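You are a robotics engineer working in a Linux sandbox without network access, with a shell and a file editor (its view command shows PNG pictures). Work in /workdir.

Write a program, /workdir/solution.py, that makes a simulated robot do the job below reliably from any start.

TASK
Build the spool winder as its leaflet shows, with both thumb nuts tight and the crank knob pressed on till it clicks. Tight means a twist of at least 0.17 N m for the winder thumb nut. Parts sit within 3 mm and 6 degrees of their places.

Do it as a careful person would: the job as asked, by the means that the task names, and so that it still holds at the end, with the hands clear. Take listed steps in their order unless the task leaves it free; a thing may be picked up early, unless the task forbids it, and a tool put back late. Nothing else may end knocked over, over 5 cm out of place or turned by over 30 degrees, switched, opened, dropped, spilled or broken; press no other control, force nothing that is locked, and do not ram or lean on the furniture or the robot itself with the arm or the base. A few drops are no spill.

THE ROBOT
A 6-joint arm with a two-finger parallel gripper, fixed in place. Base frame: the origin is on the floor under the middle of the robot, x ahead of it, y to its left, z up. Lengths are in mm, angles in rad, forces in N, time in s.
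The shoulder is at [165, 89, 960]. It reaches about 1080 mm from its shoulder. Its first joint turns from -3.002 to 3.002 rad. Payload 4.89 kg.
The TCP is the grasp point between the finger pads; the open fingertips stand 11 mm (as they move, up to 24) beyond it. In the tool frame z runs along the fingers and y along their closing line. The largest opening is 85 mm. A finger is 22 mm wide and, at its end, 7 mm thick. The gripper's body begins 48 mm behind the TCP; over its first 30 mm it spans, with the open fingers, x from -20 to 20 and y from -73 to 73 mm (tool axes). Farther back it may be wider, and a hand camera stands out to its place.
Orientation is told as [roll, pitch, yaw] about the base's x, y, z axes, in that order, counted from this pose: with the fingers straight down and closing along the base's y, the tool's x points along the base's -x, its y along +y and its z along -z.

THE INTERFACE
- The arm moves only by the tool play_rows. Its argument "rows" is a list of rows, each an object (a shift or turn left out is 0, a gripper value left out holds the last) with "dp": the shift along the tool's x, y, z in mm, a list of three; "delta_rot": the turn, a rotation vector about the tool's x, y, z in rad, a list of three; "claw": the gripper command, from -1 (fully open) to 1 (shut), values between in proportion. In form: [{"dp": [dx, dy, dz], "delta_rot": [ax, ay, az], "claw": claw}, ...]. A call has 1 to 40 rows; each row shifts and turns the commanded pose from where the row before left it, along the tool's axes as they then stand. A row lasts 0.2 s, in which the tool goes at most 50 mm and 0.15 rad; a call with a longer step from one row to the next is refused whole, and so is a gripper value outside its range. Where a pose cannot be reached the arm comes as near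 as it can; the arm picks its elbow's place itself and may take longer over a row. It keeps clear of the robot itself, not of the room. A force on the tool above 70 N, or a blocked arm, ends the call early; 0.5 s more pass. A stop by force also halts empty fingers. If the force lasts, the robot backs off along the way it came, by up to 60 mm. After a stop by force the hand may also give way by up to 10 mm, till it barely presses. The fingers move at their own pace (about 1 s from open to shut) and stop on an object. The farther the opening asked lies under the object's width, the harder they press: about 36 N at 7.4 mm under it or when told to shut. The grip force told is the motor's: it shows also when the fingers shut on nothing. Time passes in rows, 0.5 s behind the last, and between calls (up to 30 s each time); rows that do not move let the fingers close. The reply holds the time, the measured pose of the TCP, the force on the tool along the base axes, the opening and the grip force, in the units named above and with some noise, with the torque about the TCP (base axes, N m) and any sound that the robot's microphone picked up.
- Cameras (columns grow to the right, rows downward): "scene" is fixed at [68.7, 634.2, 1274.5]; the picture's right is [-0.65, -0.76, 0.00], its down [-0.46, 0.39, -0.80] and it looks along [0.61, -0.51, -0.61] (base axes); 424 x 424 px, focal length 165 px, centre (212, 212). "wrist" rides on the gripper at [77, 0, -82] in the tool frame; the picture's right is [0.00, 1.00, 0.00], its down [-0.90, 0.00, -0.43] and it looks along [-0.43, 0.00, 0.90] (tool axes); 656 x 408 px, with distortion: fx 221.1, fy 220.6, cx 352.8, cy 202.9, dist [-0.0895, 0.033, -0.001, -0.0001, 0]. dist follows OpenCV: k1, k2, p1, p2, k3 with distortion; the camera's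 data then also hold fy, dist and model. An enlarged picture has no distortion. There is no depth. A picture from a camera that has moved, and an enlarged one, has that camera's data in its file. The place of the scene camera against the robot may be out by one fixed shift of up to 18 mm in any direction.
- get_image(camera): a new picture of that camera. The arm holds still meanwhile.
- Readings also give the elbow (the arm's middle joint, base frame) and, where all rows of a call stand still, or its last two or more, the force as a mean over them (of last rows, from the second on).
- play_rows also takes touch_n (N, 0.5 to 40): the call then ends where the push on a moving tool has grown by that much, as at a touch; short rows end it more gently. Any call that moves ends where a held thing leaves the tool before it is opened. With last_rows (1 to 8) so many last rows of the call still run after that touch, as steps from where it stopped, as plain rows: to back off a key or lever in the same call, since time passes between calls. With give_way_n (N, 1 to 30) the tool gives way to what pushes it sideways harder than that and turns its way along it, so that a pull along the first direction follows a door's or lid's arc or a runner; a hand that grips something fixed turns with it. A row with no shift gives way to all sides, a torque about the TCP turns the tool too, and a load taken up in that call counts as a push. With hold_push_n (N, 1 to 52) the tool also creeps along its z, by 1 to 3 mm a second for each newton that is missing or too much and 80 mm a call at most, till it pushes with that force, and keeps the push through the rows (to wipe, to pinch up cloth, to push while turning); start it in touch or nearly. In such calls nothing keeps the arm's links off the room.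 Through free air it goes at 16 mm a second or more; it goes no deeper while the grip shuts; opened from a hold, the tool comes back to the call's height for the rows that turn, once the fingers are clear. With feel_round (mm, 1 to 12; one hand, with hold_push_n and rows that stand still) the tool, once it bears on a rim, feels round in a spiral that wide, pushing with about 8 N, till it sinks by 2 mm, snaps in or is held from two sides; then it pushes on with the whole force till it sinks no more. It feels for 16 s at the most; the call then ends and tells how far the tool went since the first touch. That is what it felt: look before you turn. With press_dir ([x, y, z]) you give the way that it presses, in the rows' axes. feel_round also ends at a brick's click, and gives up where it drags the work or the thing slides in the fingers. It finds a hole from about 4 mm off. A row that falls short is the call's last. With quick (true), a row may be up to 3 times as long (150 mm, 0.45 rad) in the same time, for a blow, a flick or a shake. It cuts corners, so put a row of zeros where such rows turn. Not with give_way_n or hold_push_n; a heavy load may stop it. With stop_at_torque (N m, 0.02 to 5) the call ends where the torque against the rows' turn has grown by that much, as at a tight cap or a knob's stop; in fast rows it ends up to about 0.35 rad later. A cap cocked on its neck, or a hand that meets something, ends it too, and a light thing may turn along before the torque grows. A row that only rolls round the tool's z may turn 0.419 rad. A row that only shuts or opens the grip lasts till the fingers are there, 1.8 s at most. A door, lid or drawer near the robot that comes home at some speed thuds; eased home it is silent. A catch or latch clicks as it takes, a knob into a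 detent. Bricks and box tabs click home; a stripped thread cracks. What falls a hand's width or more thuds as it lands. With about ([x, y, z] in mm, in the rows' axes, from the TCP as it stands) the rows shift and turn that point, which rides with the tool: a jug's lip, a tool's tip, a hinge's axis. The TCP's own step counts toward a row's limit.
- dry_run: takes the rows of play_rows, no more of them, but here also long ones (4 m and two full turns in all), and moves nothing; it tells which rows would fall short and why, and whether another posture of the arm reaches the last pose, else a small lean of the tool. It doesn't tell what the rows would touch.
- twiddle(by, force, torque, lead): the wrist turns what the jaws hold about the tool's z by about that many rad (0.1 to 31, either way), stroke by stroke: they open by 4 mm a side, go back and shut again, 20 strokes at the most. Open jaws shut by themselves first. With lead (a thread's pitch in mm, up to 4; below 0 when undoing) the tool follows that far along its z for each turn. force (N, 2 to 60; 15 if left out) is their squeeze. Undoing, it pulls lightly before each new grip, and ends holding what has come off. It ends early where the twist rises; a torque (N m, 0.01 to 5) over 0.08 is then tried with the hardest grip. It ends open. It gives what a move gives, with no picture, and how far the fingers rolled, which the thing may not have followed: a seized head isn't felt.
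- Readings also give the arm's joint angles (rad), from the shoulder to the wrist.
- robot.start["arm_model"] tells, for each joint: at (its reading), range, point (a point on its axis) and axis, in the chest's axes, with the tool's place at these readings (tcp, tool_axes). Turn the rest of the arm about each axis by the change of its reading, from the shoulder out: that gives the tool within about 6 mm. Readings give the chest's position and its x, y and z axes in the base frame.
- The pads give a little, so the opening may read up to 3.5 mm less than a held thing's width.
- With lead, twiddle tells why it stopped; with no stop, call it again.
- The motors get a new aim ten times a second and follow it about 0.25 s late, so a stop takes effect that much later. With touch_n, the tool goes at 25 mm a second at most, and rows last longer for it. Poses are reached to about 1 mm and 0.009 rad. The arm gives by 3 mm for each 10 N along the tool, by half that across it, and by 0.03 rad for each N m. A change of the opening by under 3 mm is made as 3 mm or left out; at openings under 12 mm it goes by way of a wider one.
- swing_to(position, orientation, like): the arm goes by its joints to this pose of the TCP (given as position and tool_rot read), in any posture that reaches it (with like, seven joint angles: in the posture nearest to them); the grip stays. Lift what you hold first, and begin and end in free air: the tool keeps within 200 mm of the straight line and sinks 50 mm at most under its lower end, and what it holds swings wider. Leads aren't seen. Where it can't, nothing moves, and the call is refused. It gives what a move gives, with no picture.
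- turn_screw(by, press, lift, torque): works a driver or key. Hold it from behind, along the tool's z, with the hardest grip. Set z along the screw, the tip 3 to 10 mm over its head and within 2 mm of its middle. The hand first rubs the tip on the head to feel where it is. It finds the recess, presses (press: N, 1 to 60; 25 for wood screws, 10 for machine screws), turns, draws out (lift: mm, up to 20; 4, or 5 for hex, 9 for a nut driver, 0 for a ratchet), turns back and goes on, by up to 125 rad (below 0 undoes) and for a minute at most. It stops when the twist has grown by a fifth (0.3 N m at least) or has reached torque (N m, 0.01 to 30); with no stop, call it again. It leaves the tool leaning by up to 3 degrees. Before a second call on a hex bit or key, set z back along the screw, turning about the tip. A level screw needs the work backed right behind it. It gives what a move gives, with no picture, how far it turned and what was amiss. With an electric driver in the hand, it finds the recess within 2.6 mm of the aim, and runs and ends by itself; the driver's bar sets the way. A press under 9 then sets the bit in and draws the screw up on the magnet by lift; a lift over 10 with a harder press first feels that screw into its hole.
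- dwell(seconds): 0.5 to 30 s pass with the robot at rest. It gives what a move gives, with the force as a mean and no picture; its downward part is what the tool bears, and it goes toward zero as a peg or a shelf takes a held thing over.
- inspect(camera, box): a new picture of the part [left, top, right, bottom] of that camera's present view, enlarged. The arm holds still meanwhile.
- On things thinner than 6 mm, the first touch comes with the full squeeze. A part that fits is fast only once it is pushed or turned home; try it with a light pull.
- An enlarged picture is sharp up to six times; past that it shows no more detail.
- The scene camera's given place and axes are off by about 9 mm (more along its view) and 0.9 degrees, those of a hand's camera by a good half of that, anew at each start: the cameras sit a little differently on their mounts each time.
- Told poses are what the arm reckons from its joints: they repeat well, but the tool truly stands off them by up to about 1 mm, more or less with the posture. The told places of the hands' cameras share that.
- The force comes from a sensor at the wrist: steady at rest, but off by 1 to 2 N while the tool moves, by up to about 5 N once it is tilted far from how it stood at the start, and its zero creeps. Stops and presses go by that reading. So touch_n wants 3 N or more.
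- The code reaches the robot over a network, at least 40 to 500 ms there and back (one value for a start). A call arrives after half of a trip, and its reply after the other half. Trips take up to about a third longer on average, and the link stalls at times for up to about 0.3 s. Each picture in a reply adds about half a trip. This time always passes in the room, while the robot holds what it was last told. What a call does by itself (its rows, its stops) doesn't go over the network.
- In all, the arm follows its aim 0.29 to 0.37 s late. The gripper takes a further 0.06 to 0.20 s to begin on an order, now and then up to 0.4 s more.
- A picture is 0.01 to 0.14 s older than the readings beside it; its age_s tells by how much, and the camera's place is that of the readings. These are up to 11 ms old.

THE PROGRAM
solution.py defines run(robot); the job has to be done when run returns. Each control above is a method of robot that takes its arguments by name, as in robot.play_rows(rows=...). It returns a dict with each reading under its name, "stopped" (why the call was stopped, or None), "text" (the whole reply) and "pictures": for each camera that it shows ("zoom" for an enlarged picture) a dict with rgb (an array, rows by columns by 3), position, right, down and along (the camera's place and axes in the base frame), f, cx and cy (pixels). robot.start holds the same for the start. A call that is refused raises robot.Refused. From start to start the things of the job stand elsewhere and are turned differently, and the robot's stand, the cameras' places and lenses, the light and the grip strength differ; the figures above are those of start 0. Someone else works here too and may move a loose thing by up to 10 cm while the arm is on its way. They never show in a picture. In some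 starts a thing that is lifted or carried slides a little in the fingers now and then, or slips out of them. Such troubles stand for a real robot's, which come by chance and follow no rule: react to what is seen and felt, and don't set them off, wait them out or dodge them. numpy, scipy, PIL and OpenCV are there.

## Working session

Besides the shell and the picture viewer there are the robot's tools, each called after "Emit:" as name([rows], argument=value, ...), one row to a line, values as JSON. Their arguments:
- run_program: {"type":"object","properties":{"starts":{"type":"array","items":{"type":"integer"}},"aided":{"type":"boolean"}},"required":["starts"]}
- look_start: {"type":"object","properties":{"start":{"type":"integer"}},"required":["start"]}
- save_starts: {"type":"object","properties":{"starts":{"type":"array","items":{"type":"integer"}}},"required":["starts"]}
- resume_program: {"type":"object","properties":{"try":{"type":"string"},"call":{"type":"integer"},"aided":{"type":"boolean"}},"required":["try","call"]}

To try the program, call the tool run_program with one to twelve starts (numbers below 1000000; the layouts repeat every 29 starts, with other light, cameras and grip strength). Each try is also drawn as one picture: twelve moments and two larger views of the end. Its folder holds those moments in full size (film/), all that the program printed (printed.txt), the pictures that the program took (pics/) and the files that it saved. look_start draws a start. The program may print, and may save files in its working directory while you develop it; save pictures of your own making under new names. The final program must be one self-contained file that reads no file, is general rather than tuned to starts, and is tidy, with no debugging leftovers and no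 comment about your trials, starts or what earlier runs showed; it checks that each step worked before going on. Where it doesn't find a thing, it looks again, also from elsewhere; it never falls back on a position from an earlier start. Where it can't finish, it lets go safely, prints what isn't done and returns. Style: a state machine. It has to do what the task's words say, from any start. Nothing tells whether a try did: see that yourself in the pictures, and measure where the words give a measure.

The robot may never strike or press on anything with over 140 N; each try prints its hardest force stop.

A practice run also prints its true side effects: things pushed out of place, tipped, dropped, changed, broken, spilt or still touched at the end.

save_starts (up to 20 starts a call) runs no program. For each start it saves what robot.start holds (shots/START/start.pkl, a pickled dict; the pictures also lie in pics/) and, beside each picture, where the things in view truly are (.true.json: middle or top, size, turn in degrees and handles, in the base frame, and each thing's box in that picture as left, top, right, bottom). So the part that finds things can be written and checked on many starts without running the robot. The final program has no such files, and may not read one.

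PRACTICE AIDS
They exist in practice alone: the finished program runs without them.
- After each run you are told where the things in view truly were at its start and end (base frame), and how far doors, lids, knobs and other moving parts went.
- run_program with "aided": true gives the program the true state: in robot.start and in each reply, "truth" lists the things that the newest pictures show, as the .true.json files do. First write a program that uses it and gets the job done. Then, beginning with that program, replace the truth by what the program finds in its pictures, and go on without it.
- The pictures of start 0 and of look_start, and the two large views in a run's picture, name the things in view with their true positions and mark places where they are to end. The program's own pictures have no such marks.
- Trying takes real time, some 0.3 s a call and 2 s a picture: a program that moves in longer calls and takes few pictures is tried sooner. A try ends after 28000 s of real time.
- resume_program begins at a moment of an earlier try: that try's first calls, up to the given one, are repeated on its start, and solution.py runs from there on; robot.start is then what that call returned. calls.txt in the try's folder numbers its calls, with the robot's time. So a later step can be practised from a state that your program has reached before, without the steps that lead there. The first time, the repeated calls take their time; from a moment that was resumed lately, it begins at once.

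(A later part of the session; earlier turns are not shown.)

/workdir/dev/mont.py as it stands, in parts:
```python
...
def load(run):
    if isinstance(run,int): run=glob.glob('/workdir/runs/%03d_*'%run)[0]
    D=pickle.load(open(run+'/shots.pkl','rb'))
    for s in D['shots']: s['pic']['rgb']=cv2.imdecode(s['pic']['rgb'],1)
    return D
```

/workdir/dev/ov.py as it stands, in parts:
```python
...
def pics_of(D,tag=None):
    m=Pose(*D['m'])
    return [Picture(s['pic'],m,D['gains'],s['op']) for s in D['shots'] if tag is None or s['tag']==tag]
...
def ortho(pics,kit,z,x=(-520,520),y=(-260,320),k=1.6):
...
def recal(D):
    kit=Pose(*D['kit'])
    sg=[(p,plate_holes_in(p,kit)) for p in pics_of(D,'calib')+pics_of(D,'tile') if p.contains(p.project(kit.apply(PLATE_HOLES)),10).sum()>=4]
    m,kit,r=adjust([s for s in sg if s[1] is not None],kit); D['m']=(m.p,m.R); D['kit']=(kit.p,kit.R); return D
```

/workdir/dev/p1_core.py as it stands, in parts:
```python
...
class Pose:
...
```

```bash
cd /workdir && cat dev/p4_parts.py dev/p5_world.py
```

```text
# ----------------------------------------------------------------------------- the parts

@dataclass(eq=False)
class Kind:
    """A kind of part. The pads take it by the cylinder of this width between the two heights."""
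    name: str
    shape: Shape
    width: float
    zone: tuple
    spin: float = 0.0            # the period of its looks about its axis; 0 when it is round
    reversible: bool = False     # either end may point up
    teeth: tuple = ()            # (tip radius, bottom, top) of each ring of teeth

    def __post_init__(self):
        self.bulk = Shape()
        self.bulk.solids, self.bulk.corners = list(self.shape.solids), list(self.shape.corners)
        for radius, bottom, top in self.teeth:
            self.bulk.turned([(radius, bottom), (radius, top)], rims=())
        corners = self.bulk.vertices
        self.height = corners[:, 2].max()
        self.centre = (corners.min(0) + corners.max(0)) / 2
        self.radius = np.linalg.norm(corners - self.centre, axis=1).max()
        self.points = np.vstack([corners, self.shape.samples[::2, :3]])


def gear_shape(colour, root, shaft):
    return Shape(colour).turned([(root, 0), (root, 10.5), (10, 10.5), (10, shaft)], rims=(1, 2, 3))


def with_square(shape, z):
    side = (-6.25, 6.25)
    return shape.block(side, side, (z, z + 12.9)).block(side, side, (z + 12.9, z + 15.4), taper=1.3)


def bridge_shape():
    shape = Shape("teal", spacing=2.5).block((-149.9, 149.9), (-18.9, 18.9), (0, 9.8))
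    for place, radius in zip(STUDS + AXLE_HOLES, (3.45, 3.45, 10.6, 4.5, 4.5, 10.6)):
        shape.bore(radius, 0, 9.8, at=place[:2])
    return shape


def crank_shape():
    shape = Shape("orange").turned([(13, 0), (13, 12)]).block((10, CRANK_ARM), (-8, 8), (0, 11.3))
    shape.turned([(8, 0), (8, 11.3)], at=(CRANK_ARM, 0), rims=())
    shape.turned([(4, 11.3), (4, 27), (3, 28)], at=(CRANK_ARM, 0))
    for k in range(4):
        side, along = 6.5 * heading(k * np.pi / 2), 6.5 * heading((k + 1) * np.pi / 2)
        shape.line(side - along + UP * 12, side + along + UP * 12, side, HOLE)
    return shape


CRANK_ARM = 36.0
AXLE = Kind("axle", Shape().turned([(2.8, 0), (4, 1.2), (4, 52.6), (2.7, 53.8)]), 8, (2, 52), reversible=True)
SPACER = Kind("spacer", Shape("white").turned([(9, 0), (9, 11.7)]).bore(4.6, 0, 11.7), 18, (0, 11.7), reversible=True)
CRANK_GEAR = Kind("crank gear", with_square(gear_shape("orange", 35.3, 44.3), 44.3), 20, (10.5, 44),
                  spin=np.pi / 2, teeth=((42, 0, 10.5),))
DOUBLE_GEAR = Kind("double gear", Shape("blue").turned(
    [(14.2, 0), (14.2, 12), (32.2, 12), (32.2, 22.5), (9.9, 22.5), (9.9, 32.3)], rims=(3, 4, 5)).bore(4.25, 0, 32.3),
    20, (22.5, 32.3), teeth=((21, 0, 12), (39, 12, 22.5)))
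IDLER_GEAR = Kind("idler gear", gear_shape("yellow", 17.3, 20.4).bore(4.25, 0, 20.4), 20, (10.5, 20.4),
                  teeth=((24, 0, 10.5),))
SPINDLE_GEAR = Kind("spindle gear", with_square(gear_shape("green", 17.3, 32.1), 32.1), 20, (10.5, 32),
                    spin=np.pi / 2, teeth=((24, 0, 10.5),))
PILLAR = Kind("pillar", Shape("black").turned([(8.9, 0), (8.9, 33.7)]).bore(3.3, 0, 33.7), 18, (0, 33.7), reversible=True)
BRIDGE = Kind("bridge", bridge_shape(), 38, (0, 9.8), spin=2 * np.pi)
NUT = Kind("thumb nut", Shape("red").turned([(7, 0), (7, 4), (11.85, 4), (11.85, 14)], rims=(0, 2, 3)).bore(3.6, 0, 14),
           24, (4, 14))
CRANK = Kind("crank", crank_shape(), 26, (0, 12), spin=2 * np.pi)
HUB = Kind("spool hub", Shape("white").turned(
    [(13.1, 0), (13.1, 20.5), (35.9, 20.5), (35.9, 24.5), (26, 24.5), (26, 50), (21.9, 61.6)], rims=(0, 2, 3, 4, 6)),
    52, (24.5, 50))
POST = Kind("guide post", Shape("purple").turned(
    [(5, 0), (5, 11), (7.85, 11), (7.85, 97.3), (3, 97.3), (3, 114.7), (2.2, 115.6)], rims=(0, 2, 3, 4, 6)), 16, (11, 97))
KNOB = Kind("crank knob", Shape("black").turned([(9.65, 0), (9.65, 14.4), (10.75, 25.3), (8.5, 29.8)], rims=(0, 3)).bore(4.9, 0),
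            20.5, (0, 26))
ROLLER = Kind("guide roller", Shape("pink").turned(
    [(12.9, 0), (12.9, 4.5), (9, 6), (9, 10), (12.9, 11.5), (12.9, 16)], rims=(0, 1, 4, 5)).bore(3.4, 0, 16),
    26, (0, 16), reversible=True)
STUD = Shape().turned([(2.9, 0), (2.9, 57.1), (2.0, 58)], rims=(0, 2))


@dataclass(eq=False)
class Part:
    kind: Kind
    pose: Pose
    placed: bool = False

    @property
    def centre(self):
        return self.pose.apply(self.kind.centre)

    def overlaps(self, other):
        return any(a.kind.bulk.reaches(a.pose.inverse().apply([b.centre]), 4.0) for a, b in ((self, other), (other, self)))


# ----------------------------------------------------------------------------- keeping clear

def box_points(x, y, z, spacing):
    """Points on the faces of a box."""
    axes = [np.linspace(low, high, int(np.ceil((high - low) / spacing)) + 1) for low, high in (x, y, z)]
    points = grid(*axes)
    return points[((points == points.min(0)) | (points == points.max(0))).any(1)]


@lru_cache(maxsize=None)
def hand_points(opening):
    """Points on the fingers and on the rest of the hand, in the tool frame."""
    half, tip = opening / 2, fingertip(opening)
    finger = np.vstack([box_points((-11, 11), (half, half + 7.5), (tip - 38, tip), 3.7),
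                        box_points((-8, 8), (half + 7.5, half + 15), (tip - 36, tip - 6), 4.0)])
    link = np.vstack([box_points((-19, 19), (half, half + 32), (tip - 60, tip - 38), 8.0),
                      box_points((-20, 20), (0, max(half + 32, 62)), (-90, -48), 8.0)])
    body = np.vstack([box_points((60, 94), (-12, 12), (-112, -81), 8.0), box_points((-53, -29), (-15, 15), (-117, -82), 8.0),
                      box_points((-36, 36), (-38, 38), (-180, -90), 9.0)])
    mirror = vec(1, -1, 1)
    return np.vstack([finger, finger * mirror]), np.vstack([link, link * mirror, body])


class Terrain:
    """The height of everything that the hand has to keep clear of, over a grid in the kit frame."""

    CORNER, SIZE = vec(-800.0, -450.0), (950, 1600)
    TIGHT, ROOMY, WIDE, ARM = 1, 5, 20, 60

    def __init__(self, kit, kin, solids, cloths):
        self.back, self.kin, self.maps = kit.inverse(), kin, {}
        self.heights = np.maximum(np.full(self.SIZE, TABLE, np.float32), cloths)
        for corners in solids:
            local = self.back.apply(corners)
            cells = np.rint((cv2.convexHull(local[:, :2].astype(np.float32))[:, 0] - self.CORNER) * 16).astype(np.int32)
            low = np.clip(cells.min(0) // 16, 0, None)
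            patch = self.heights[low[1]:max(cells[:, 1].max() // 16 + 2, 0), low[0]:max(cells[:, 0].max() // 16 + 2, 0)]
            if patch.size:
                mask = cv2.fillConvexPoly(np.zeros(patch.shape, np.uint8), cells - 16 * low, 1, shift=4)
                patch[mask > 0] = np.maximum(patch[mask > 0], local[:, 2].max())

    def gaps(self, points, margin):
        """How far each point stands above all that lies within the margin round it."""
        if margin not in self.maps:
            self.maps[margin] = cv2.dilate(self.heights, np.ones((2 * margin + 1,) * 2, np.uint8))
        local = self.back.apply(points)
        cells = np.clip(np.rint(local[:, :2] - self.CORNER).astype(int), 0, np.array(self.SIZE[::-1]) - 1)
        return local[:, 2] - self.maps[margin][cells[:, 1], cells[:, 0]]

    def hand_gap(self, tool, opening, margin):
        fingers, body = hand_points(round(opening))
        return min(self.gaps(tool.apply(fingers), margin).min(),
                   self.gaps(tool.apply(body), max(margin, self.ROOMY)).min() - 4.0)

    def arm_gap(self, tool):
        return self.gaps(self.kin.solve(tool)[2], self.ARM).min() - self.ARM

    def hides(self, point, eye, beyond):
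        """The share of sight lines to a small patch round the point that something blocks."""
        sight = unit(eye - point)
        patch = point + grid(span(8, 4), span(8, 4), [0]) @ frame_along(sight).T
        lines = patch[:, None] + sight * np.arange(beyond, 150.0, 3.0)[:, None]
        return float((self.gaps(lines.reshape(-1, 3), self.TIGHT).reshape(len(patch), -1).min(1) < 0).mean())


class World:
    """What is known of the kit, the parts and the things round them."""

    def __init__(self, kin, kit):
        self.kin, self.kit, self.parts = kin, kit, []
        self.cloths = np.full(Terrain.SIZE, TABLE, np.float32)

    def terrain(self, without=None):
        solids = [self.kit.apply(corners) for shape in (FIXTURES, SURROUNDINGS) for corners in shape.corners]
        solids += [part.pose.apply(corners) for part in self.parts if part is not without
                   for corners in part.kind.bulk.corners]
        return Terrain(self.kit, self.kin, solids, self.cloths)

    def ground(self, points):
        """The height of the plate, the board or the table under the points."""
        x, y, _ = self.kit.inverse().apply(points).T
        on = [(x > left) & (x < right) & (y > front) & (y < back)
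              for (left, right), (front, back) in ((PLATE_X, PLATE_Y), (BOARD_X, BOARD_Y))]
        return self.kit.p[2] + np.select(on, (0.0, BOARD), TABLE)

    def carries(self, kind, pose):
        """Whether the part at this pose rests on the ground, neither floating nor sunk."""
        points = pose.apply(kind.points)
        return -5.0 < (points[:, 2] - self.ground(points)).min() < 3.0

    def blockers(self, point, without=None):
        """The shapes near this point that can hide something."""
        return [(FIXTURES, self.kit)] + [(part.kind.bulk, part.pose) for part in self.parts if part is not without
                                         and norm(part.centre - point) < part.kind.radius + 110.0]


class Pilot:
    """Takes the hand, with what it holds, from place to place above the terrain."""

    def __init__(self, arm, eye, world):
        self.arm, self.eye, self.world, self.kin = arm, eye, world, arm.kin

    def go(self, poses, **options):
        stopped = self.arm.follow(poses, **options)
        if stopped:
            raise Setback("the arm stopped on its way: " + stopped)

    def travel(self, goal, terrain, load=None, opening=None):
        """Rises as far as the way needs, goes round the first joint and sinks to the goal."""
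        widest = max(self.arm.opening, opening or 0.0)

        def lowest_safe(pose):
            gap = min(terrain.hand_gap(pose, widest, terrain.WIDE), terrain.arm_gap(pose))
            if load is not None:
                gap = min(gap, terrain.gaps(pose.apply(load), terrain.WIDE).min())
            return pose.p[2] + max(0.0, 18.0 - gap)

        path = [self.arm.aim] + self.arm.arc(self.arm.aim, goal, step=25.0)
        levels = ndimage.maximum_filter1d([lowest_safe(pose) for pose in path], 5, mode="nearest")
        levels = np.minimum(np.maximum.accumulate(levels), np.maximum.accumulate(levels[::-1])[::-1])
        path = [pose.shifted(UP * (level - pose.p[2])) for pose, level in zip(path, levels)]
        if path[0].p[2] > self.arm.aim.p[2] + 2.0:
            self.go(self.arm.line(self.arm.aim, path[0], 20.0))
        path[0] = self.arm.aim
        way = [pose for a, b in zip(path, path[1:]) for pose in self.arm.line(a, b, 45.0, 0.14)]
        if path[-1].p[2] > goal.p[2] + 2.0:
            self.go(way, opening=opening)
            way, opening = self.arm.line(self.arm.aim, goal, 20.0), None
        self.go(way, opening=opening, rest=1)
        if self.arm.lag > 4.0:
            self.arm.aim = self.arm.pose
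            self.go(self.arm.line(self.arm.aim, goal, 20.0), rest=1)
            if self.arm.lag > 4.0:
                self.arm.aim = self.arm.pose
                raise Setback("the arm fell short of a pose")

    def can_look_from(self, tool, terrain):
        return (self.kin.allows(tool) and terrain.hand_gap(tool, MAX_OPENING, terrain.WIDE) > 15.0
                and terrain.arm_gap(tool) > 15.0)

    def look_from(self, point, yaw, slant, distance, terrain):
        """Takes the camera to the nearest thing to this view that the arm can reach."""
        azimuth = self.kin.azimuth(point)
        for share, more in ((1.0, 0.0), (1.0, 0.15), (1.0, 0.3), (0.5, 0.3), (0.5, 0.5), (0.0, 0.5), (0.0, 0.7)):
            for lean in (-0.25, 0.1):
                tool = self.eye.viewpoint(point, azimuth + share * wrap(yaw - azimuth), slant + more, distance,
                                          slant + more + lean)
                if self.can_look_from(tool, terrain):
                    return self.travel(tool, terrain, opening=MAX_OPENING)
        raise Setback("no place to look from")

    def study(self, point, radius, count, terrain, earlier=(), slant=0.6):
        """Close pictures of the ball round the point, from well separated and open sides."""
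        azimuth, views = self.kin.azimuth(point), []
        for side, steep, further in grid(span(2.4, 0.4), (slant - 0.3, slant, slant + 0.3), (0, 70, 140)):
            for lean in (-0.35, -0.05):
                tool = self.eye.viewpoint(point, azimuth + side, steep, 185.0 + radius + further, steep + lean)
                if self.can_look_from(tool, terrain):
                    camera = tool.apply(CAMERA_IN_TOOL.p)
                    cost = (0.12 * abs(side) + 0.8 * abs(steep - slant) + further / 300
                            + 1.5 * terrain.hides(point, camera, min(radius, 20.0)))
                    views.append((cost, unit(camera - point), tool))
                    break
        if not views:
            raise Setback("no place to look from")
        sights, pictures = [unit(picture.camera.p - point) for picture in earlier], []
        for _ in range(count):
            _, sight, tool = min(views, key=lambda view: view[0] + sum(
                3.0 * max(0.0, 0.8 - angle_between(view[1], other)) for other in sights))
            sights.append(sight)
            self.travel(tool, terrain, opening=MAX_OPENING)
            pictures.append(self.eye.close_up(point, radius))
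        return pictures
```

```bash
cd /workdir && cat dev/p6_find.py dev/devlib.py dev/e3.py dev/e2.py dev/mont.py dev/ov.py dev/t_survey.py
```

```text
# ----------------------------------------------------------------------------- finding the parts

STOCK = {AXLE: 4, SPACER: 2, CRANK_GEAR: 1, DOUBLE_GEAR: 1, IDLER_GEAR: 1, SPINDLE_GEAR: 1, PILLAR: 2, BRIDGE: 1,
         NUT: 2, CRANK: 1, HUB: 1, POST: 1, KNOB: 1, ROLLER: 1}
SEARCHED_X, SEARCHED_Y = (-510.0, 500.0), (-228.0, 310.0)


def lookalikes(kind):
    return (PILLAR, KNOB) if kind in (PILLAR, KNOB) else (kind,)


def rest_on(kind, R, place):
    """The part turned by R, its centre over the place and its lowest point at the place's height."""
    pose = Pose(place - R @ kind.centre, R)
    return pose.shifted(UP * (place[2] - pose.apply(kind.points)[:, 2].min()))


def attitudes(kind, tilts, count):
    """Rotations with the part's axis at these tilts, each in that many directions."""
    spins = np.arange(24) * np.pi / 12 if kind.spin > np.pi else [0.0]
    for tilt in tilts:
        if kind.reversible and tilt > np.pi / 2:
            continue
        ways = 1 if np.sin(tilt) < 0.01 else count
        for way in range(ways // 2 if kind.reversible and tilt == np.pi / 2 else ways):
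            for spin in spins:
                yield turn(heading(2 * np.pi * way / ways) * tilt) @ turn(UP * spin)


def polish(kind, pose, pictures, blockers, tilt=0.15):
    spreads = (3.0, 3.0, 3.0 if len(pictures) > 1 else 0.5, tilt, tilt, 0.15)
    return refine(kind.shape, pose, pictures, spreads, pivot=kind.centre, blockers=blockers)


class Survey:
    """Finds the loose parts roughly in a set of pictures that cover the table."""

    def __init__(self, world, pictures):
        self.world, self.pictures, self.kit = world, pictures, world.kit

    def views_of(self, point):
        """The pictures that show this point, the best first."""
        def border(picture):
            pixel = picture.project(point)
            return np.minimum(pixel, picture.size - pixel).min() / picture.scale_at(point)

        ranked = sorted(self.pictures, key=lambda p: -min(border(p), 50.0) - 40.0 * unit(p.camera.p - point)[2])
        return ranked[:1] + [picture for picture in ranked[1:3] if border(picture) > 12.0]

    def regions(self, picture, colour):
        """The masks' regions of this colour that no known thing explains."""
        scale = picture.f / (picture.camera.p[2] - self.kit.p[2])
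        known = [part.pose.apply(corners) for part in self.world.parts for corners in part.kind.bulk.corners]
        if colour == "black":
            value = picture.smooth.max(2)
            ground = cv2.morphologyEx(value, cv2.MORPH_CLOSE, np.ones((int(45 * scale),) * 2, np.uint8))
            mask = (value < 0.55 * ground) & (value - picture.smooth.min(2) < 0.45 * value)
            known.append(self.kit.apply(RACK.vertices))
        else:
            mask = likeness(picture.smooth, colour) > 0.5
        mask = (mask & ~picture.covered(known, 1.0)).astype(np.uint8)
        for operation, size in ((cv2.MORPH_CLOSE, 3.0), (cv2.MORPH_OPEN, 7.0)):
            disc = cv2.getStructuringElement(cv2.MORPH_ELLIPSE, (int(size * scale) | 1,) * 2)
            mask = cv2.morphologyEx(mask, operation, disc)
        return blobs(mask, 60 * scale ** 2)

    def searched(self, points):
        local = self.kit.inverse().apply(points)
        return ((local[..., 0] > SEARCHED_X[0]) & (local[..., 0] < SEARCHED_X[1])
                & (local[..., 1] > SEARCHED_Y[0]) & (local[..., 1] < SEARCHED_Y[1]))

    def resting_poses(self, kind, point, reach):
        """The ways that the part may stand, lie or lean on the board's edge about here."""
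        grounds = self.world.ground([point + reach * heading(a) for a in np.arange(8) * np.pi / 4])
        turns = [*attitudes(kind, (0.0,), 1)]
        if kind.radius < 25.0:
            turns += attitudes(kind, (np.pi / 2,), 12)
        if kind.spin < np.pi and np.ptp(grounds) > 1.0:
            turns += attitudes(kind, (min(0.6, 7.0 / kind.radius),), 4)
        return [rest_on(kind, self.kit.R @ R, vec(*point[:2], level)) for R in turns for level in np.unique(grounds)]

    def fit_near(self, kind, point):
        """The best resting pose of the part with its centre about here."""
        pictures, reach = self.views_of(point), 7.0 + 0.3 * kind.radius
        blockers = self.world.blockers(point)[1:]
        maps = edge_maps(pictures, kind.shape.colour, point, kind.radius + reach)
        ranked = search(kind.shape, self.resting_poses(kind, point, kind.radius), grid(span(reach, 0.6), span(reach, 0.6), [0]), maps)
        ranked.sort(key=lambda item: not self.world.carries(kind, item[1]))
        fits = [refine(kind.shape, pose, pictures, (2, 2, 0.3, 0.03, 0.03, 0.15), pivot=kind.centre, blockers=blockers)
                for _, pose in ranked[:4]]
        return max(fits, key=lambda fit: fit.quality)

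    def by_colour(self, kinds):
        """Fits of these kinds of one colour to the regions of that colour."""
        regions, found, seen = [], [], []
        for picture in self.pictures:
            for pixels in self.regions(picture, kinds[0].shape.colour):
                regions.append((picture.contains(pixels).all(), picture.on_level(pixels, self.kit.p[2] - 8.0)))
        for _, flat in sorted(regions, key=lambda region: (not region[0], -len(region[1]))):
            middle, extent = flat.mean(0), np.ptp(flat, axis=0).max()
            if self.searched(middle) and all(norm(middle - other) > 0.4 * size for other, size in seen):
                seen.append((middle, extent))
                found += [(kind, self.fit_near(kind, middle)) for kind in kinds
                          if 0.6 * kind.radius < extent < 2.6 * kind.radius + 8.0]
        return found

    def by_outline(self, kind):
        """Fits of a white part, which only its edges tell from the table.

        What fits as well when shifted aside is a long edge and no part.
        """
        size = 40.0 + kind.radius
        cells = self.kit.apply(grid(np.arange(*SEARCHED_X, size) + size / 2, np.arange(*SEARCHED_Y, size) + size / 2, [BOARD]))
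        shifts = grid(span(size / 2 + 1, 0.7), span(size / 2 + 1, 0.7), [0]) @ self.kit.R.T
        views, hints = [self.views_of(cell)[0] for cell in cells], []
        for picture in self.pictures:
            maps = [EdgeMaps(picture, "white", self.kit.p)]
            for cell in (cell for cell, view in zip(cells, views) if view is picture):
                free = shifts[self.vacant(cell + shifts)]
                if len(free):
                    hints.append(search(kind.shape, self.resting_poses(kind, cell, 0.7 * size), free, maps)[0])
        hints.sort(key=lambda hint: -hint[0])
        fits = [self.fit_near(kind, pose.apply(kind.centre)) for _, pose in hints[:8 * STOCK[kind]]]
        for fit in fits:
            aside = [fit.pose.shifted(1.8 * kind.radius * self.kit.R @ heading(k * np.pi / 2)) for k in range(4)]
            fit.quality -= 0.7 * max(judge(kind.shape, pose, self.views_of(fit.pose.p)).quality for pose in aside)
        return [(kind, fit) for fit in fits]

    def vacant(self, points):
        """Which of the points lie neither on a known part nor on the plate's lettering."""
        x, y, _ = self.kit.inverse().apply(points).T
        free = self.searched(points) & ~((x > 10.0) & (x < 130.0) & (y > -52.0) & (y < -22.0))
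        for part in self.world.parts:
            local = part.pose.apply(part.kind.points) @ self.kit.R - self.kit.p @ self.kit.R
            free &= ~((x > local[:, 0].min() - 2) & (x < local[:, 0].max() + 2) & (y > local[:, 1].min() - 2) & (y < local[:, 1].max() + 2))
        return free

    def adopt(self, found, least, doubted):
        """Takes the best fits as parts, as many of each look as the kit holds."""
        for kind, fit in sorted(found, key=lambda item: -item[1].quality):
            part, alike = Part(kind, fit.pose), lookalikes(kind)
            if (fit.quality > least and sum(other.kind in alike for other in self.world.parts) < sum(map(STOCK.get, alike))
                    and not any(other.overlaps(part) for other in self.world.parts)
                    and not any(other.kind in alike and norm(other.centre - part.centre) < 8.0 for other in doubted)):
                self.world.parts.append(part)

    def cloths(self):
        """The height of the cloths, as heaps over the large orange and teal patches."""
        cover = np.zeros(Terrain.SIZE, np.uint8)
        known = [part.pose.apply(corners) for part in self.world.parts for corners in part.kind.bulk.corners]
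        for picture in self.pictures:
            hue = np.maximum(likeness(picture.smooth, "rust"), likeness(picture.smooth, "teal")) > 0.5
            rows, columns = np.nonzero(hue & ~picture.covered(known, 4.0))
            local = self.kit.inverse().apply(picture.on_level(np.column_stack([columns, rows]), self.kit.p[2] - 10.0))
            local = local[(np.abs(local[:, 0] - np.mean(BOARD_X)) > np.ptp(BOARD_X) / 2 + 10.0) | (local[:, 1] > BOARD_Y[1] + 10.0)]
            cells = np.clip(np.rint(local[:, :2] - Terrain.CORNER).astype(int), 0, np.array(Terrain.SIZE[::-1]) - 1)
            cover[cells[:, 1], cells[:, 0]] = 1
        cover = cv2.morphologyEx(cover, cv2.MORPH_CLOSE, np.ones((5, 5), np.uint8))
        cover = cv2.morphologyEx(cover, cv2.MORPH_OPEN, np.ones((11, 11), np.uint8))
        return TABLE + np.minimum(2.0 * cv2.distanceTransform(cover, cv2.DIST_L2, 3), 75.0)

    def run(self, doubted=()):
        for kinds in ([CRANK_GEAR, CRANK], [DOUBLE_GEAR], [IDLER_GEAR], [SPINDLE_GEAR], [NUT], [ROLLER], [PILLAR, KNOB]):
            self.adopt(self.by_colour(kinds), 0.15, doubted)
        for kind in (HUB, SPACER):
            self.adopt(self.by_outline(kind), 0.2, doubted)
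        self.world.cloths = self.cloths()

import pickle, time
class Rec:
    """dev wrapper: records zoom pictures and truth"""
    def __init__(s,robot):
        s.r=robot; s.start=robot.start; s.Refused=robot.Refused; s.shots=[]; s.tag=''; s.truth={}; s.note(robot.start); s.op=85; s.n=0
    def note(s,r):
        if r.get('truth'): s.last_truth=r['truth']
        for t in r.get('truth') or []:
            s.truth[(t['name'],tuple(t['centre']))]=t
    def __getattr__(s,n):
        f=getattr(s.r,n)
        def g(**kw):
            r=f(**kw); s.note(r); s.n+=1
            if 'opening' in r: s.op=r['opening']
            if n=='inspect':
                d=dict(r['pictures']['zoom']); d['rgb']=cv2.imencode('.jpg',d['rgb'],[1,95])[1]
                s.shots.append(dict(tag=s.tag,pic=d,op=s.op,truth=r.get('truth'),call=s.n))
            return r
        return g
    def save(s,**kw):
        pickle.dump(dict(shots=s.shots,truth=list(s.truth.values()),**kw),open('shots.pkl','wb'))
def show(arm,tag=''):
    l=arm.reply
    ex=[(k,v) for k,v in l.items() if k not in ('stopped', 'text', 'clock', 'position', 'tool_rot', 'force', 'ft_torque', 'opening', 'finger_force', 'joint angles', 'elbow', "joints allow a turn about the tool's z of", 'chest position', 'chest axes', 'truth', 'pictures','mean force') and not k.startswith('stopped')]
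    print(tag,l['position'],l['tool_rot'],'F',np.round(arm.force,1),'T',l['ft_torque'],'op',l['opening'],l['finger_force'],'t',l['clock'],(l['stopped'] or '')[:150],ex or '')
def true_board(robot):
    b=[t for t in robot.start['truth'] if t['name']=='gear bridge'][0]
    y=np.radians(b['yaw']); R=turn(UP*y)
    return Pose(vec(*b['centre'][:2],749)+R@vec(2,95.5,0),R),y
def dev_calibrate(rec,arm,eye,touch=True):
    B,y=true_board(rec); fy=y+np.pi/2
    def go(pose):
        st=arm.follow(arm.arc(arm.aim,pose),rest=1)
        if st or norm(arm.pose.p-pose.p)>2: print('short',rec.tag,st,arm.pose.p-pose.p); arm.aim=arm.pose
    rec.tag='plate0'
    go(eye.viewpoint(B.apply([0,-20,14]),fy,0.25,380,0.1)); p=eye.frame(B.apply([[-200,-140,14],[200,-140,14],[-200,130,14],[200,130,14]]))
    kit=spot_plate(p,765); eye.gains=white_balance(p,kit)
    rec.tag='calib'; sg=[]
    for dy,sl,d,le in ((0,0.6,260,0.35),(-1.3,0.25,200,0),(1.3,0.25,200,0),(0,0.25,200,-0.15),(0,0.35,160,0)):
        go(eye.viewpoint(kit.apply([0,20,0]),fy+dy,sl,d,le)); p=eye.frame(kit.apply([[-100,-22,0],[100,-22,0],[-100,75,0],[100,75,0]]))
        q=plate_holes_in(p,kit)
        if q is not None: sg.append((p,q))
    m,kit,r=adjust(sg,kit); print('cal',len(sg),m.p.round(2),kit.p.round(2),round(r,3))
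    if touch:
        P=kit.apply([10,25,0]); R=tool_rotation(fy)
        arm.move(Pose(P+UP*(fingertip(20)+8),R),opening=20)
        arm.move(Pose(P+UP*(fingertip(20)-5),R),step=1.5,touch_n=4)
        z=arm.pose.p[2]-fingertip(20); show(arm,'touch')
        arm.move(Pose(P+UP*120,R),opening=85)
        m,kit,r=adjust(sg,kit,z); print('cal',m.p.round(2),kit.p.round(2),round(r,3))
    eye.mount_error=m
    return B,kit,fy,go
def dev_locate(arm,eye,go,name,P,r,az=None,yaws=(0,),sp=(2,2,1,.03,.03,0),reach=4):
    P=np.array(P,float); sh=SHAPES[name]; az=arm.kin.azimuth(P) if az is None else az; pics=[]
    c=P+UP*sh.vertices[:,2].max()/2
    for dy in (0.8,-0.8):
        go(eye.viewpoint(c,az+dy,0.55,190+r,0.2)); pics.append(eye.close_up(c,r+5))
    g=search(sh,[Pose(P,turn(UP*a)) for a in yaws],grid(span(reach,.5),span(reach,.5),[0]),pics,keep=2)
    f=max((refine(sh,q,pics,sp) for q in g),key=lambda f:f.quality)
    print('located',name,f.pose.p.round(2),f.pose.axis.round(3),round(f.quality,2))
    return f.pose,pics
def pr(arm,tag):
    show(arm,tag)
    t=arm.reply['text'].split('\n'); ex=[l for l in t if l.split(':')[0] not in ('clock','position','tool_rot','force','ft_torque','opening','finger_force','joint angles','elbow',"joints allow a turn about the tool's z of",'chest position','chest axes','mean force') and not l.startswith('stopped')]
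    if ex: print('    ',ex)
def find_kit(arm,eye):
    kin=arm.kin; start=kin.azimuth(arm.pose.p); level=max(arm.pose.p[2],kin.origin[2]+150)
    arm.move(Pose(arm.aim.p*vec(1,1,0)+UP*level,arm.aim.R))
    for side in (0,.7,-.7,1.3,-1.3):
        az=start+side
        arm.follow(arm.arc(arm.aim,Pose(kin.origin*vec(1,1,0)+heading(az)*470+UP*level,tool_rotation(az,-0.15))),opening=85,rest=1)
        b=spot_bridge(eye.take([0,0,*eye.size]),kin.origin)
        print('side',side,b and b.p.round())
        if b is None: continue
        fy=bearing(b.R[:,1])
        arm.follow(arm.arc(arm.aim,eye.viewpoint(b.apply([0,80,0]),fy,0.25,400,0.1)),rest=1)
        p=eye.frame(b.apply(grid((-220,220),(-50,230),[0])))
        kit=spot_plate(p,b.p[2])
        if kit is not None:
            eye.gains=white_balance(p,kit); return kit
def calibrate(arm,eye,pilot):
    w=pilot.world; kit=w.kit; fy=bearing(kit.R[:,1]); sg=[]; T=w.terrain()
    for dy,sl,d in ((0,0.6,290),(-1.3,0.3,230),(1.3,0.3,230),(0,0.1,250),(0,0.35,200)):
        pilot.look_from(kit.apply([0,20,0]),fy+dy,sl,d,T); p=eye.frame(kit.apply(grid((-100,100),(-22,75),[0])))
        q=plate_holes_in(p,kit)
        if q is not None: sg.append((p,q))
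    m,kit,r=adjust(sg,kit); print('cal',len(sg),m.p.round(2),kit.p.round(2),round(r,3))
    eye.mount_error=m; w.kit=kit
def run(robot):
    rec=Rec(robot); arm=Arm(rec); eye=Eye(rec,arm); kin=arm.kin
    rec.tag='find'; kit=find_kit(arm,eye)
    w=World(kin,kit); pilot=Pilot(arm,eye,w)
    rec.tag='calib'; calibrate(arm,eye,pilot); kit=w.kit; T=w.terrain(); fy=bearing(kit.R[:,1])
    rec.tag='tile'
    for k,x in enumerate((-345,-115,115,345)):
        for y in (-140,30,200)[::1 if k%2 else -1]:
            pilot.look_from(kit.apply([x,y,BOARD]),fy,0.1,400,T)
            eye.frame(kit.apply(grid((x-165,x+165),(y-115,y+115),[BOARD])))
    rec.save(kit=(kit.p,kit.R),m=(eye.mount_error.p,eye.mount_error.R),gains=eye.gains)
def run(robot):
    rec=Rec(robot); arm=Arm(rec); eye=Eye(rec,arm); kin=arm.kin
    B,kit,fy,go=dev_calibrate(rec,arm,eye)
    R=tool_rotation(fy); z0=kit.p[2]-16
    for i,off in enumerate([(0,0),(1.5,0),(0,2.5),(-3,2)]):
        rec.tag='axle%d'%i
        P=B.apply([205+42*i,134,0]); P[2]=z0
        a,_=dev_locate(arm,eye,go,'axle',P,30)
        g=Pose(a.apply([0,0,29])+UP*fingertip(8),R)
        go(g.shifted(UP*70)); arm.set_opening(22); arm.move(g,step=15,rest=1); arm.set_opening(0); pr(arm,'grip')
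        held=arm.pose.inverse()@a
        arm.move(g.shifted(UP*25),step=8); pr(arm,'lift'); arm.move(g.shifted(UP*100))
        H=kit.apply(AXLE_HOLES[i]+vec(*off,0))
        t=Pose(H-R@held.p,R)
        go(t.shifted(UP*80)); arm.move(t.shifted(UP*20),rest=1); p=eye.close_up(H+UP*20,32)
        f=refine(SHAPES['axle'],p.tool@held,[p],(1,1,1,.05,.05,0)); print('inhand',(p.tool.inverse()@f.pose).p.round(2),held.p.round(2),round(f.quality,2))
        arm.move(t.shifted(UP*3),rest=1); pr(arm,'above %s'%(kit.R.T@(arm.pose.apply(held.p)-kit.apply(AXLE_HOLES[i]))).round(2))
        arm.move(t.shifted(UP*-20),step=1.5,touch_n=6); pr(arm,'down %s'%(kit.R.T@(arm.pose.apply(held.p)-kit.apply(AXLE_HOLES[i]))).round(2))
        if arm.pose.apply(held.p)[2]>H[2]-5:
            arm.follow([arm.aim]*4,hold_push_n=10,feel_round=5); pr(arm,'feel %s'%(kit.R.T@(arm.pose.apply(held.p)-kit.apply(AXLE_HOLES[i]))).round(2))
            arm.follow([arm.aim]*2); pr(arm,'still')
            arm.aim=arm.pose
        arm.set_opening(20); pr(arm,'open')
        arm.move(arm.aim.shifted(UP*100)); pr(arm,'up'); arm.aim=arm.pose; arm.set_opening(85)
        a,_=dev_locate(arm,eye,go,'axle',kit.apply(AXLE_HOLES[i])-UP*14,30,sp=(2,2,3,.03,.03,0)); print('top',kit.inverse().apply(a.apply([0,0,54])).round(2))
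    rec.save(B=(B.p,B.R),kit=(kit.p,kit.R),m=(eye.mount_error.p,eye.mount_error.R),gains=eye.gains)
import cv2,numpy as np,pickle,sys,glob
def mont(ims,cols,out,w=656,h=410,gain=1.0,labels=None,flip=False):
    t=[]
    for i,im in enumerate(ims):
        if flip: im=im[::-1,::-1]
        s=min(w/im.shape[1],h/im.shape[0]); im=cv2.resize(np.ascontiguousarray(im),None,fx=s,fy=s,interpolation=cv2.INTER_AREA if s<1 else cv2.INTER_CUBIC)
        c=np.zeros((h,w,3),np.uint8); c[:im.shape[0],:im.shape[1]]=(im[:h,:w].astype(float)*gain).clip(0,255)
        if labels: cv2.putText(c,str(labels[i]),(4,16),0,0.55,(255,255,0),1,cv2.LINE_AA)
        t.append(c)
    while len(t)%cols: t.append(np.zeros((h,w,3),np.uint8))
    cv2.imwrite(out,np.vstack([np.hstack(t[i:i+cols]) for i in range(0,len(t),cols)])[:,:,::-1])
def lastrun(): return sorted(glob.glob('/workdir/runs/*'),key=lambda s:int(s.split('/')[-1].split('_')[0]))[-1]
def sq(im):
    h,w=im.shape[:2]
    return im[:,max(0,(w-h)//2):(w+h)//2]
def load(run):
    if isinstance(run,int): run=glob.glob('/workdir/runs/%03d_*'%run)[0]
    D=pickle.load(open(run+'/shots.pkl','rb'))
    for s in D['shots']: s['pic']['rgb']=cv2.imdecode(s['pic']['rgb'],1)
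    return D
import sys; sys.path.insert(0,'/workdir/dev')
from mont import *
import time,glob
for _f in sorted(glob.glob('/workdir/dev/p[0-9]_*.py')): exec(compile(open(_f).read(),_f,'exec'))
def pics_of(D,tag=None):
    m=Pose(*D['m'])
    return [Picture(s['pic'],m,D['gains'],s['op']) for s in D['shots'] if tag is None or s['tag']==tag]
def overlay(shape,pose,pic,k=2,blockers=(),crop=True,gain=1.2):
    im=cv2.resize((pic.rgb*gain).clip(0,255).astype(np.uint8),None,fx=k,fy=k,interpolation=cv2.INTER_CUBIC)
    if pose is not None:
      e=Edges(shape,pose,pic,blockers)
      for q,kind in zip(e.pixels,e.kinds):
        cv2.circle(im,tuple(int(v) for v in np.rint(((q+0.5)*k-0.5)*8)),12,[(0,255,0),(0,255,255),(255,255,0)][int(kind)],-1,cv2.LINE_AA,3)
    return sq(im) if crop else im
def ortho(pics,kit,z,x=(-520,520),y=(-260,320),k=1.6):
    xs=np.arange(x[0],x[1],1/k); ys=np.arange(y[1],y[0],-1/k)
    P=kit.apply(np.stack([*np.meshgrid(xs,ys),np.full((len(ys),len(xs)),z)],-1))
    out=np.zeros(P.shape,np.float32); best=np.full(P.shape[:2],-1e9)
    for p in pics:
        q=p.project(P); w=np.minimum(q,p.size-q).min(-1)/p.size[1]; m=(w>best)&(w>0)
        im=cv2.remap(p.rgb,q[...,0].astype(np.float32),q[...,1].astype(np.float32),cv2.INTER_CUBIC)
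        out[m]=im[m]; best[m]=w[m]
    return out.clip(0,255).astype(np.uint8)
def recal(D):
    kit=Pose(*D['kit'])
    sg=[(p,plate_holes_in(p,kit)) for p in pics_of(D,'calib')+pics_of(D,'tile') if p.contains(p.project(kit.apply(PLATE_HOLES)),10).sum()>=4]
    m,kit,r=adjust([s for s in sg if s[1] is not None],kit); D['m']=(m.p,m.R); D['kit']=(kit.p,kit.R); return D
exec(open('/workdir/dev/ov.py').read())
NAMES={'gear spacer':SPACER,'bridge pillar':PILLAR,'crank gear':CRANK_GEAR,'double gear':DOUBLE_GEAR,'idler gear':IDLER_GEAR,'spindle gear':SPINDLE_GEAR,'winder crank':CRANK,'spool hub':HUB,'winder thumb nut':NUT,'crank knob':KNOB,'guide roller':ROLLER}
for run in sys.argv[1:]:
    D=recal(load(run)); kit=Pose(*D['kit']); P=pics_of(D,'tile'); t0=time.time()
    w=World(None,kit); w.parts=[Part(AXLE,Pose(kit.apply(p),kit.R)) for p in RACK_PLACES[:4]]+[Part(POST,Pose(kit.apply(RACK_PLACES[4]+UP*3),kit.R)),Part(BRIDGE,Pose(kit.apply([0,-125,-6]),kit.R))]
    S=Survey(w,P); allf=[]; ad=S.adopt
    def adopt(f,*a): allf.extend(f); ad(f,*a)
    S.adopt=adopt; S.run()
    out=[]; good=[]
    TT=[t for t in D['truth'] if t['name'] in NAMES]
    for t in TT:
        k=NAMES[t['name']]; c=np.array(t['centre'],float)
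        m=[p for p in w.parts if p.kind in lookalikes(k) and norm(p.centre-c)<14]
        if not m: out.append('MISS %s %s tilt %s'%(k.name,kit.inverse().apply(c).round(),t['tilt'])); continue
        q=[f.quality for kk,f in allf if f.pose is m[0].pose][0]
        tl=np.degrees(np.arccos(m[0].pose.axis[2])); e=norm(m[0].centre-c); tt=t['tilt']
        if k.reversible: tl=min(tl,180-tl); tt=min(tt,180-tt)
        good+=['%.2f'%q]*(k is SPACER)
        if m[0].kind is not k: out.append('mixed')
        if e>4 or abs(tl-tt)>15: out.append('off %s e%.0f tilt %.0f/%s'%(k.name,e,tl,tt))
    fp=[(round(float(f.quality),2),kit.inverse().apply(f.pose.p).round()[:2].tolist()) for k,f in allf if k in (SPACER,HUB) and not any(norm(f.pose.apply(k.centre)-t['centre'])<14 for t in TT)]
    print(run[5:],len(TT),'%.0fs'%(time.time()-t0),' '.join(sorted(good)),'n',len(w.parts),out,'FP',sorted(fp,key=lambda x:-x[0])[:3],flush=True)
```

View /workdir/start0/pics/000_scene.png

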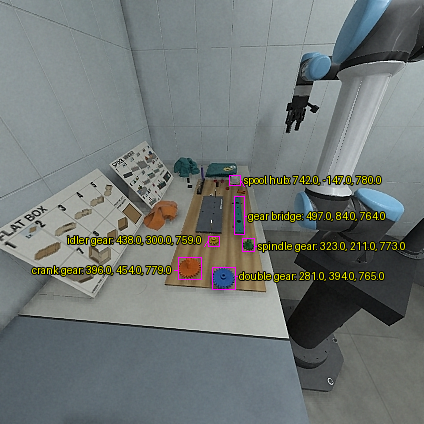

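```bash
cd /workdir && cat > /tmp/o.py <<'EOF'
exec(open('/workdir/dev/ov.py').read())
ims=[]
for run in ('runs/013_start3','runs/013_start11'):
    D=recal(load(run)); kit=Pose(*D['kit']); P=pics_of(D,'tile')
    ims.append(ortho(P,kit,-10,k=1.3))
cv2.imwrite('/tmp/o.png',np.vstack(ims)[:,:,::-1])
EOF
OMP_NUM_THREADS=1 python3 /tmp/o.py; ls runs/002_start1 runs/003_start0 runs/003_start0/pics | head -50; ls /tmp/*.png | head -80
```

```text
runs/002_start1:
pics

runs/003_start0:
calls.txt
film
film.png
pics
printed.txt
solution.py

runs/003_start0/pics:
000_scene.json
000_scene.png
000_wrist.json
000_wrist.png
002_wrist.json
002_wrist.png
005_wrist.json
005_wrist.png
006_zoom.json
006_zoom.png
007_scene.json
007_scene.png
009_wrist.json
009_wrist.png
011_wrist.json
011_wrist.png
014_wrist.json
014_wrist.png
/tmp/o.png
```

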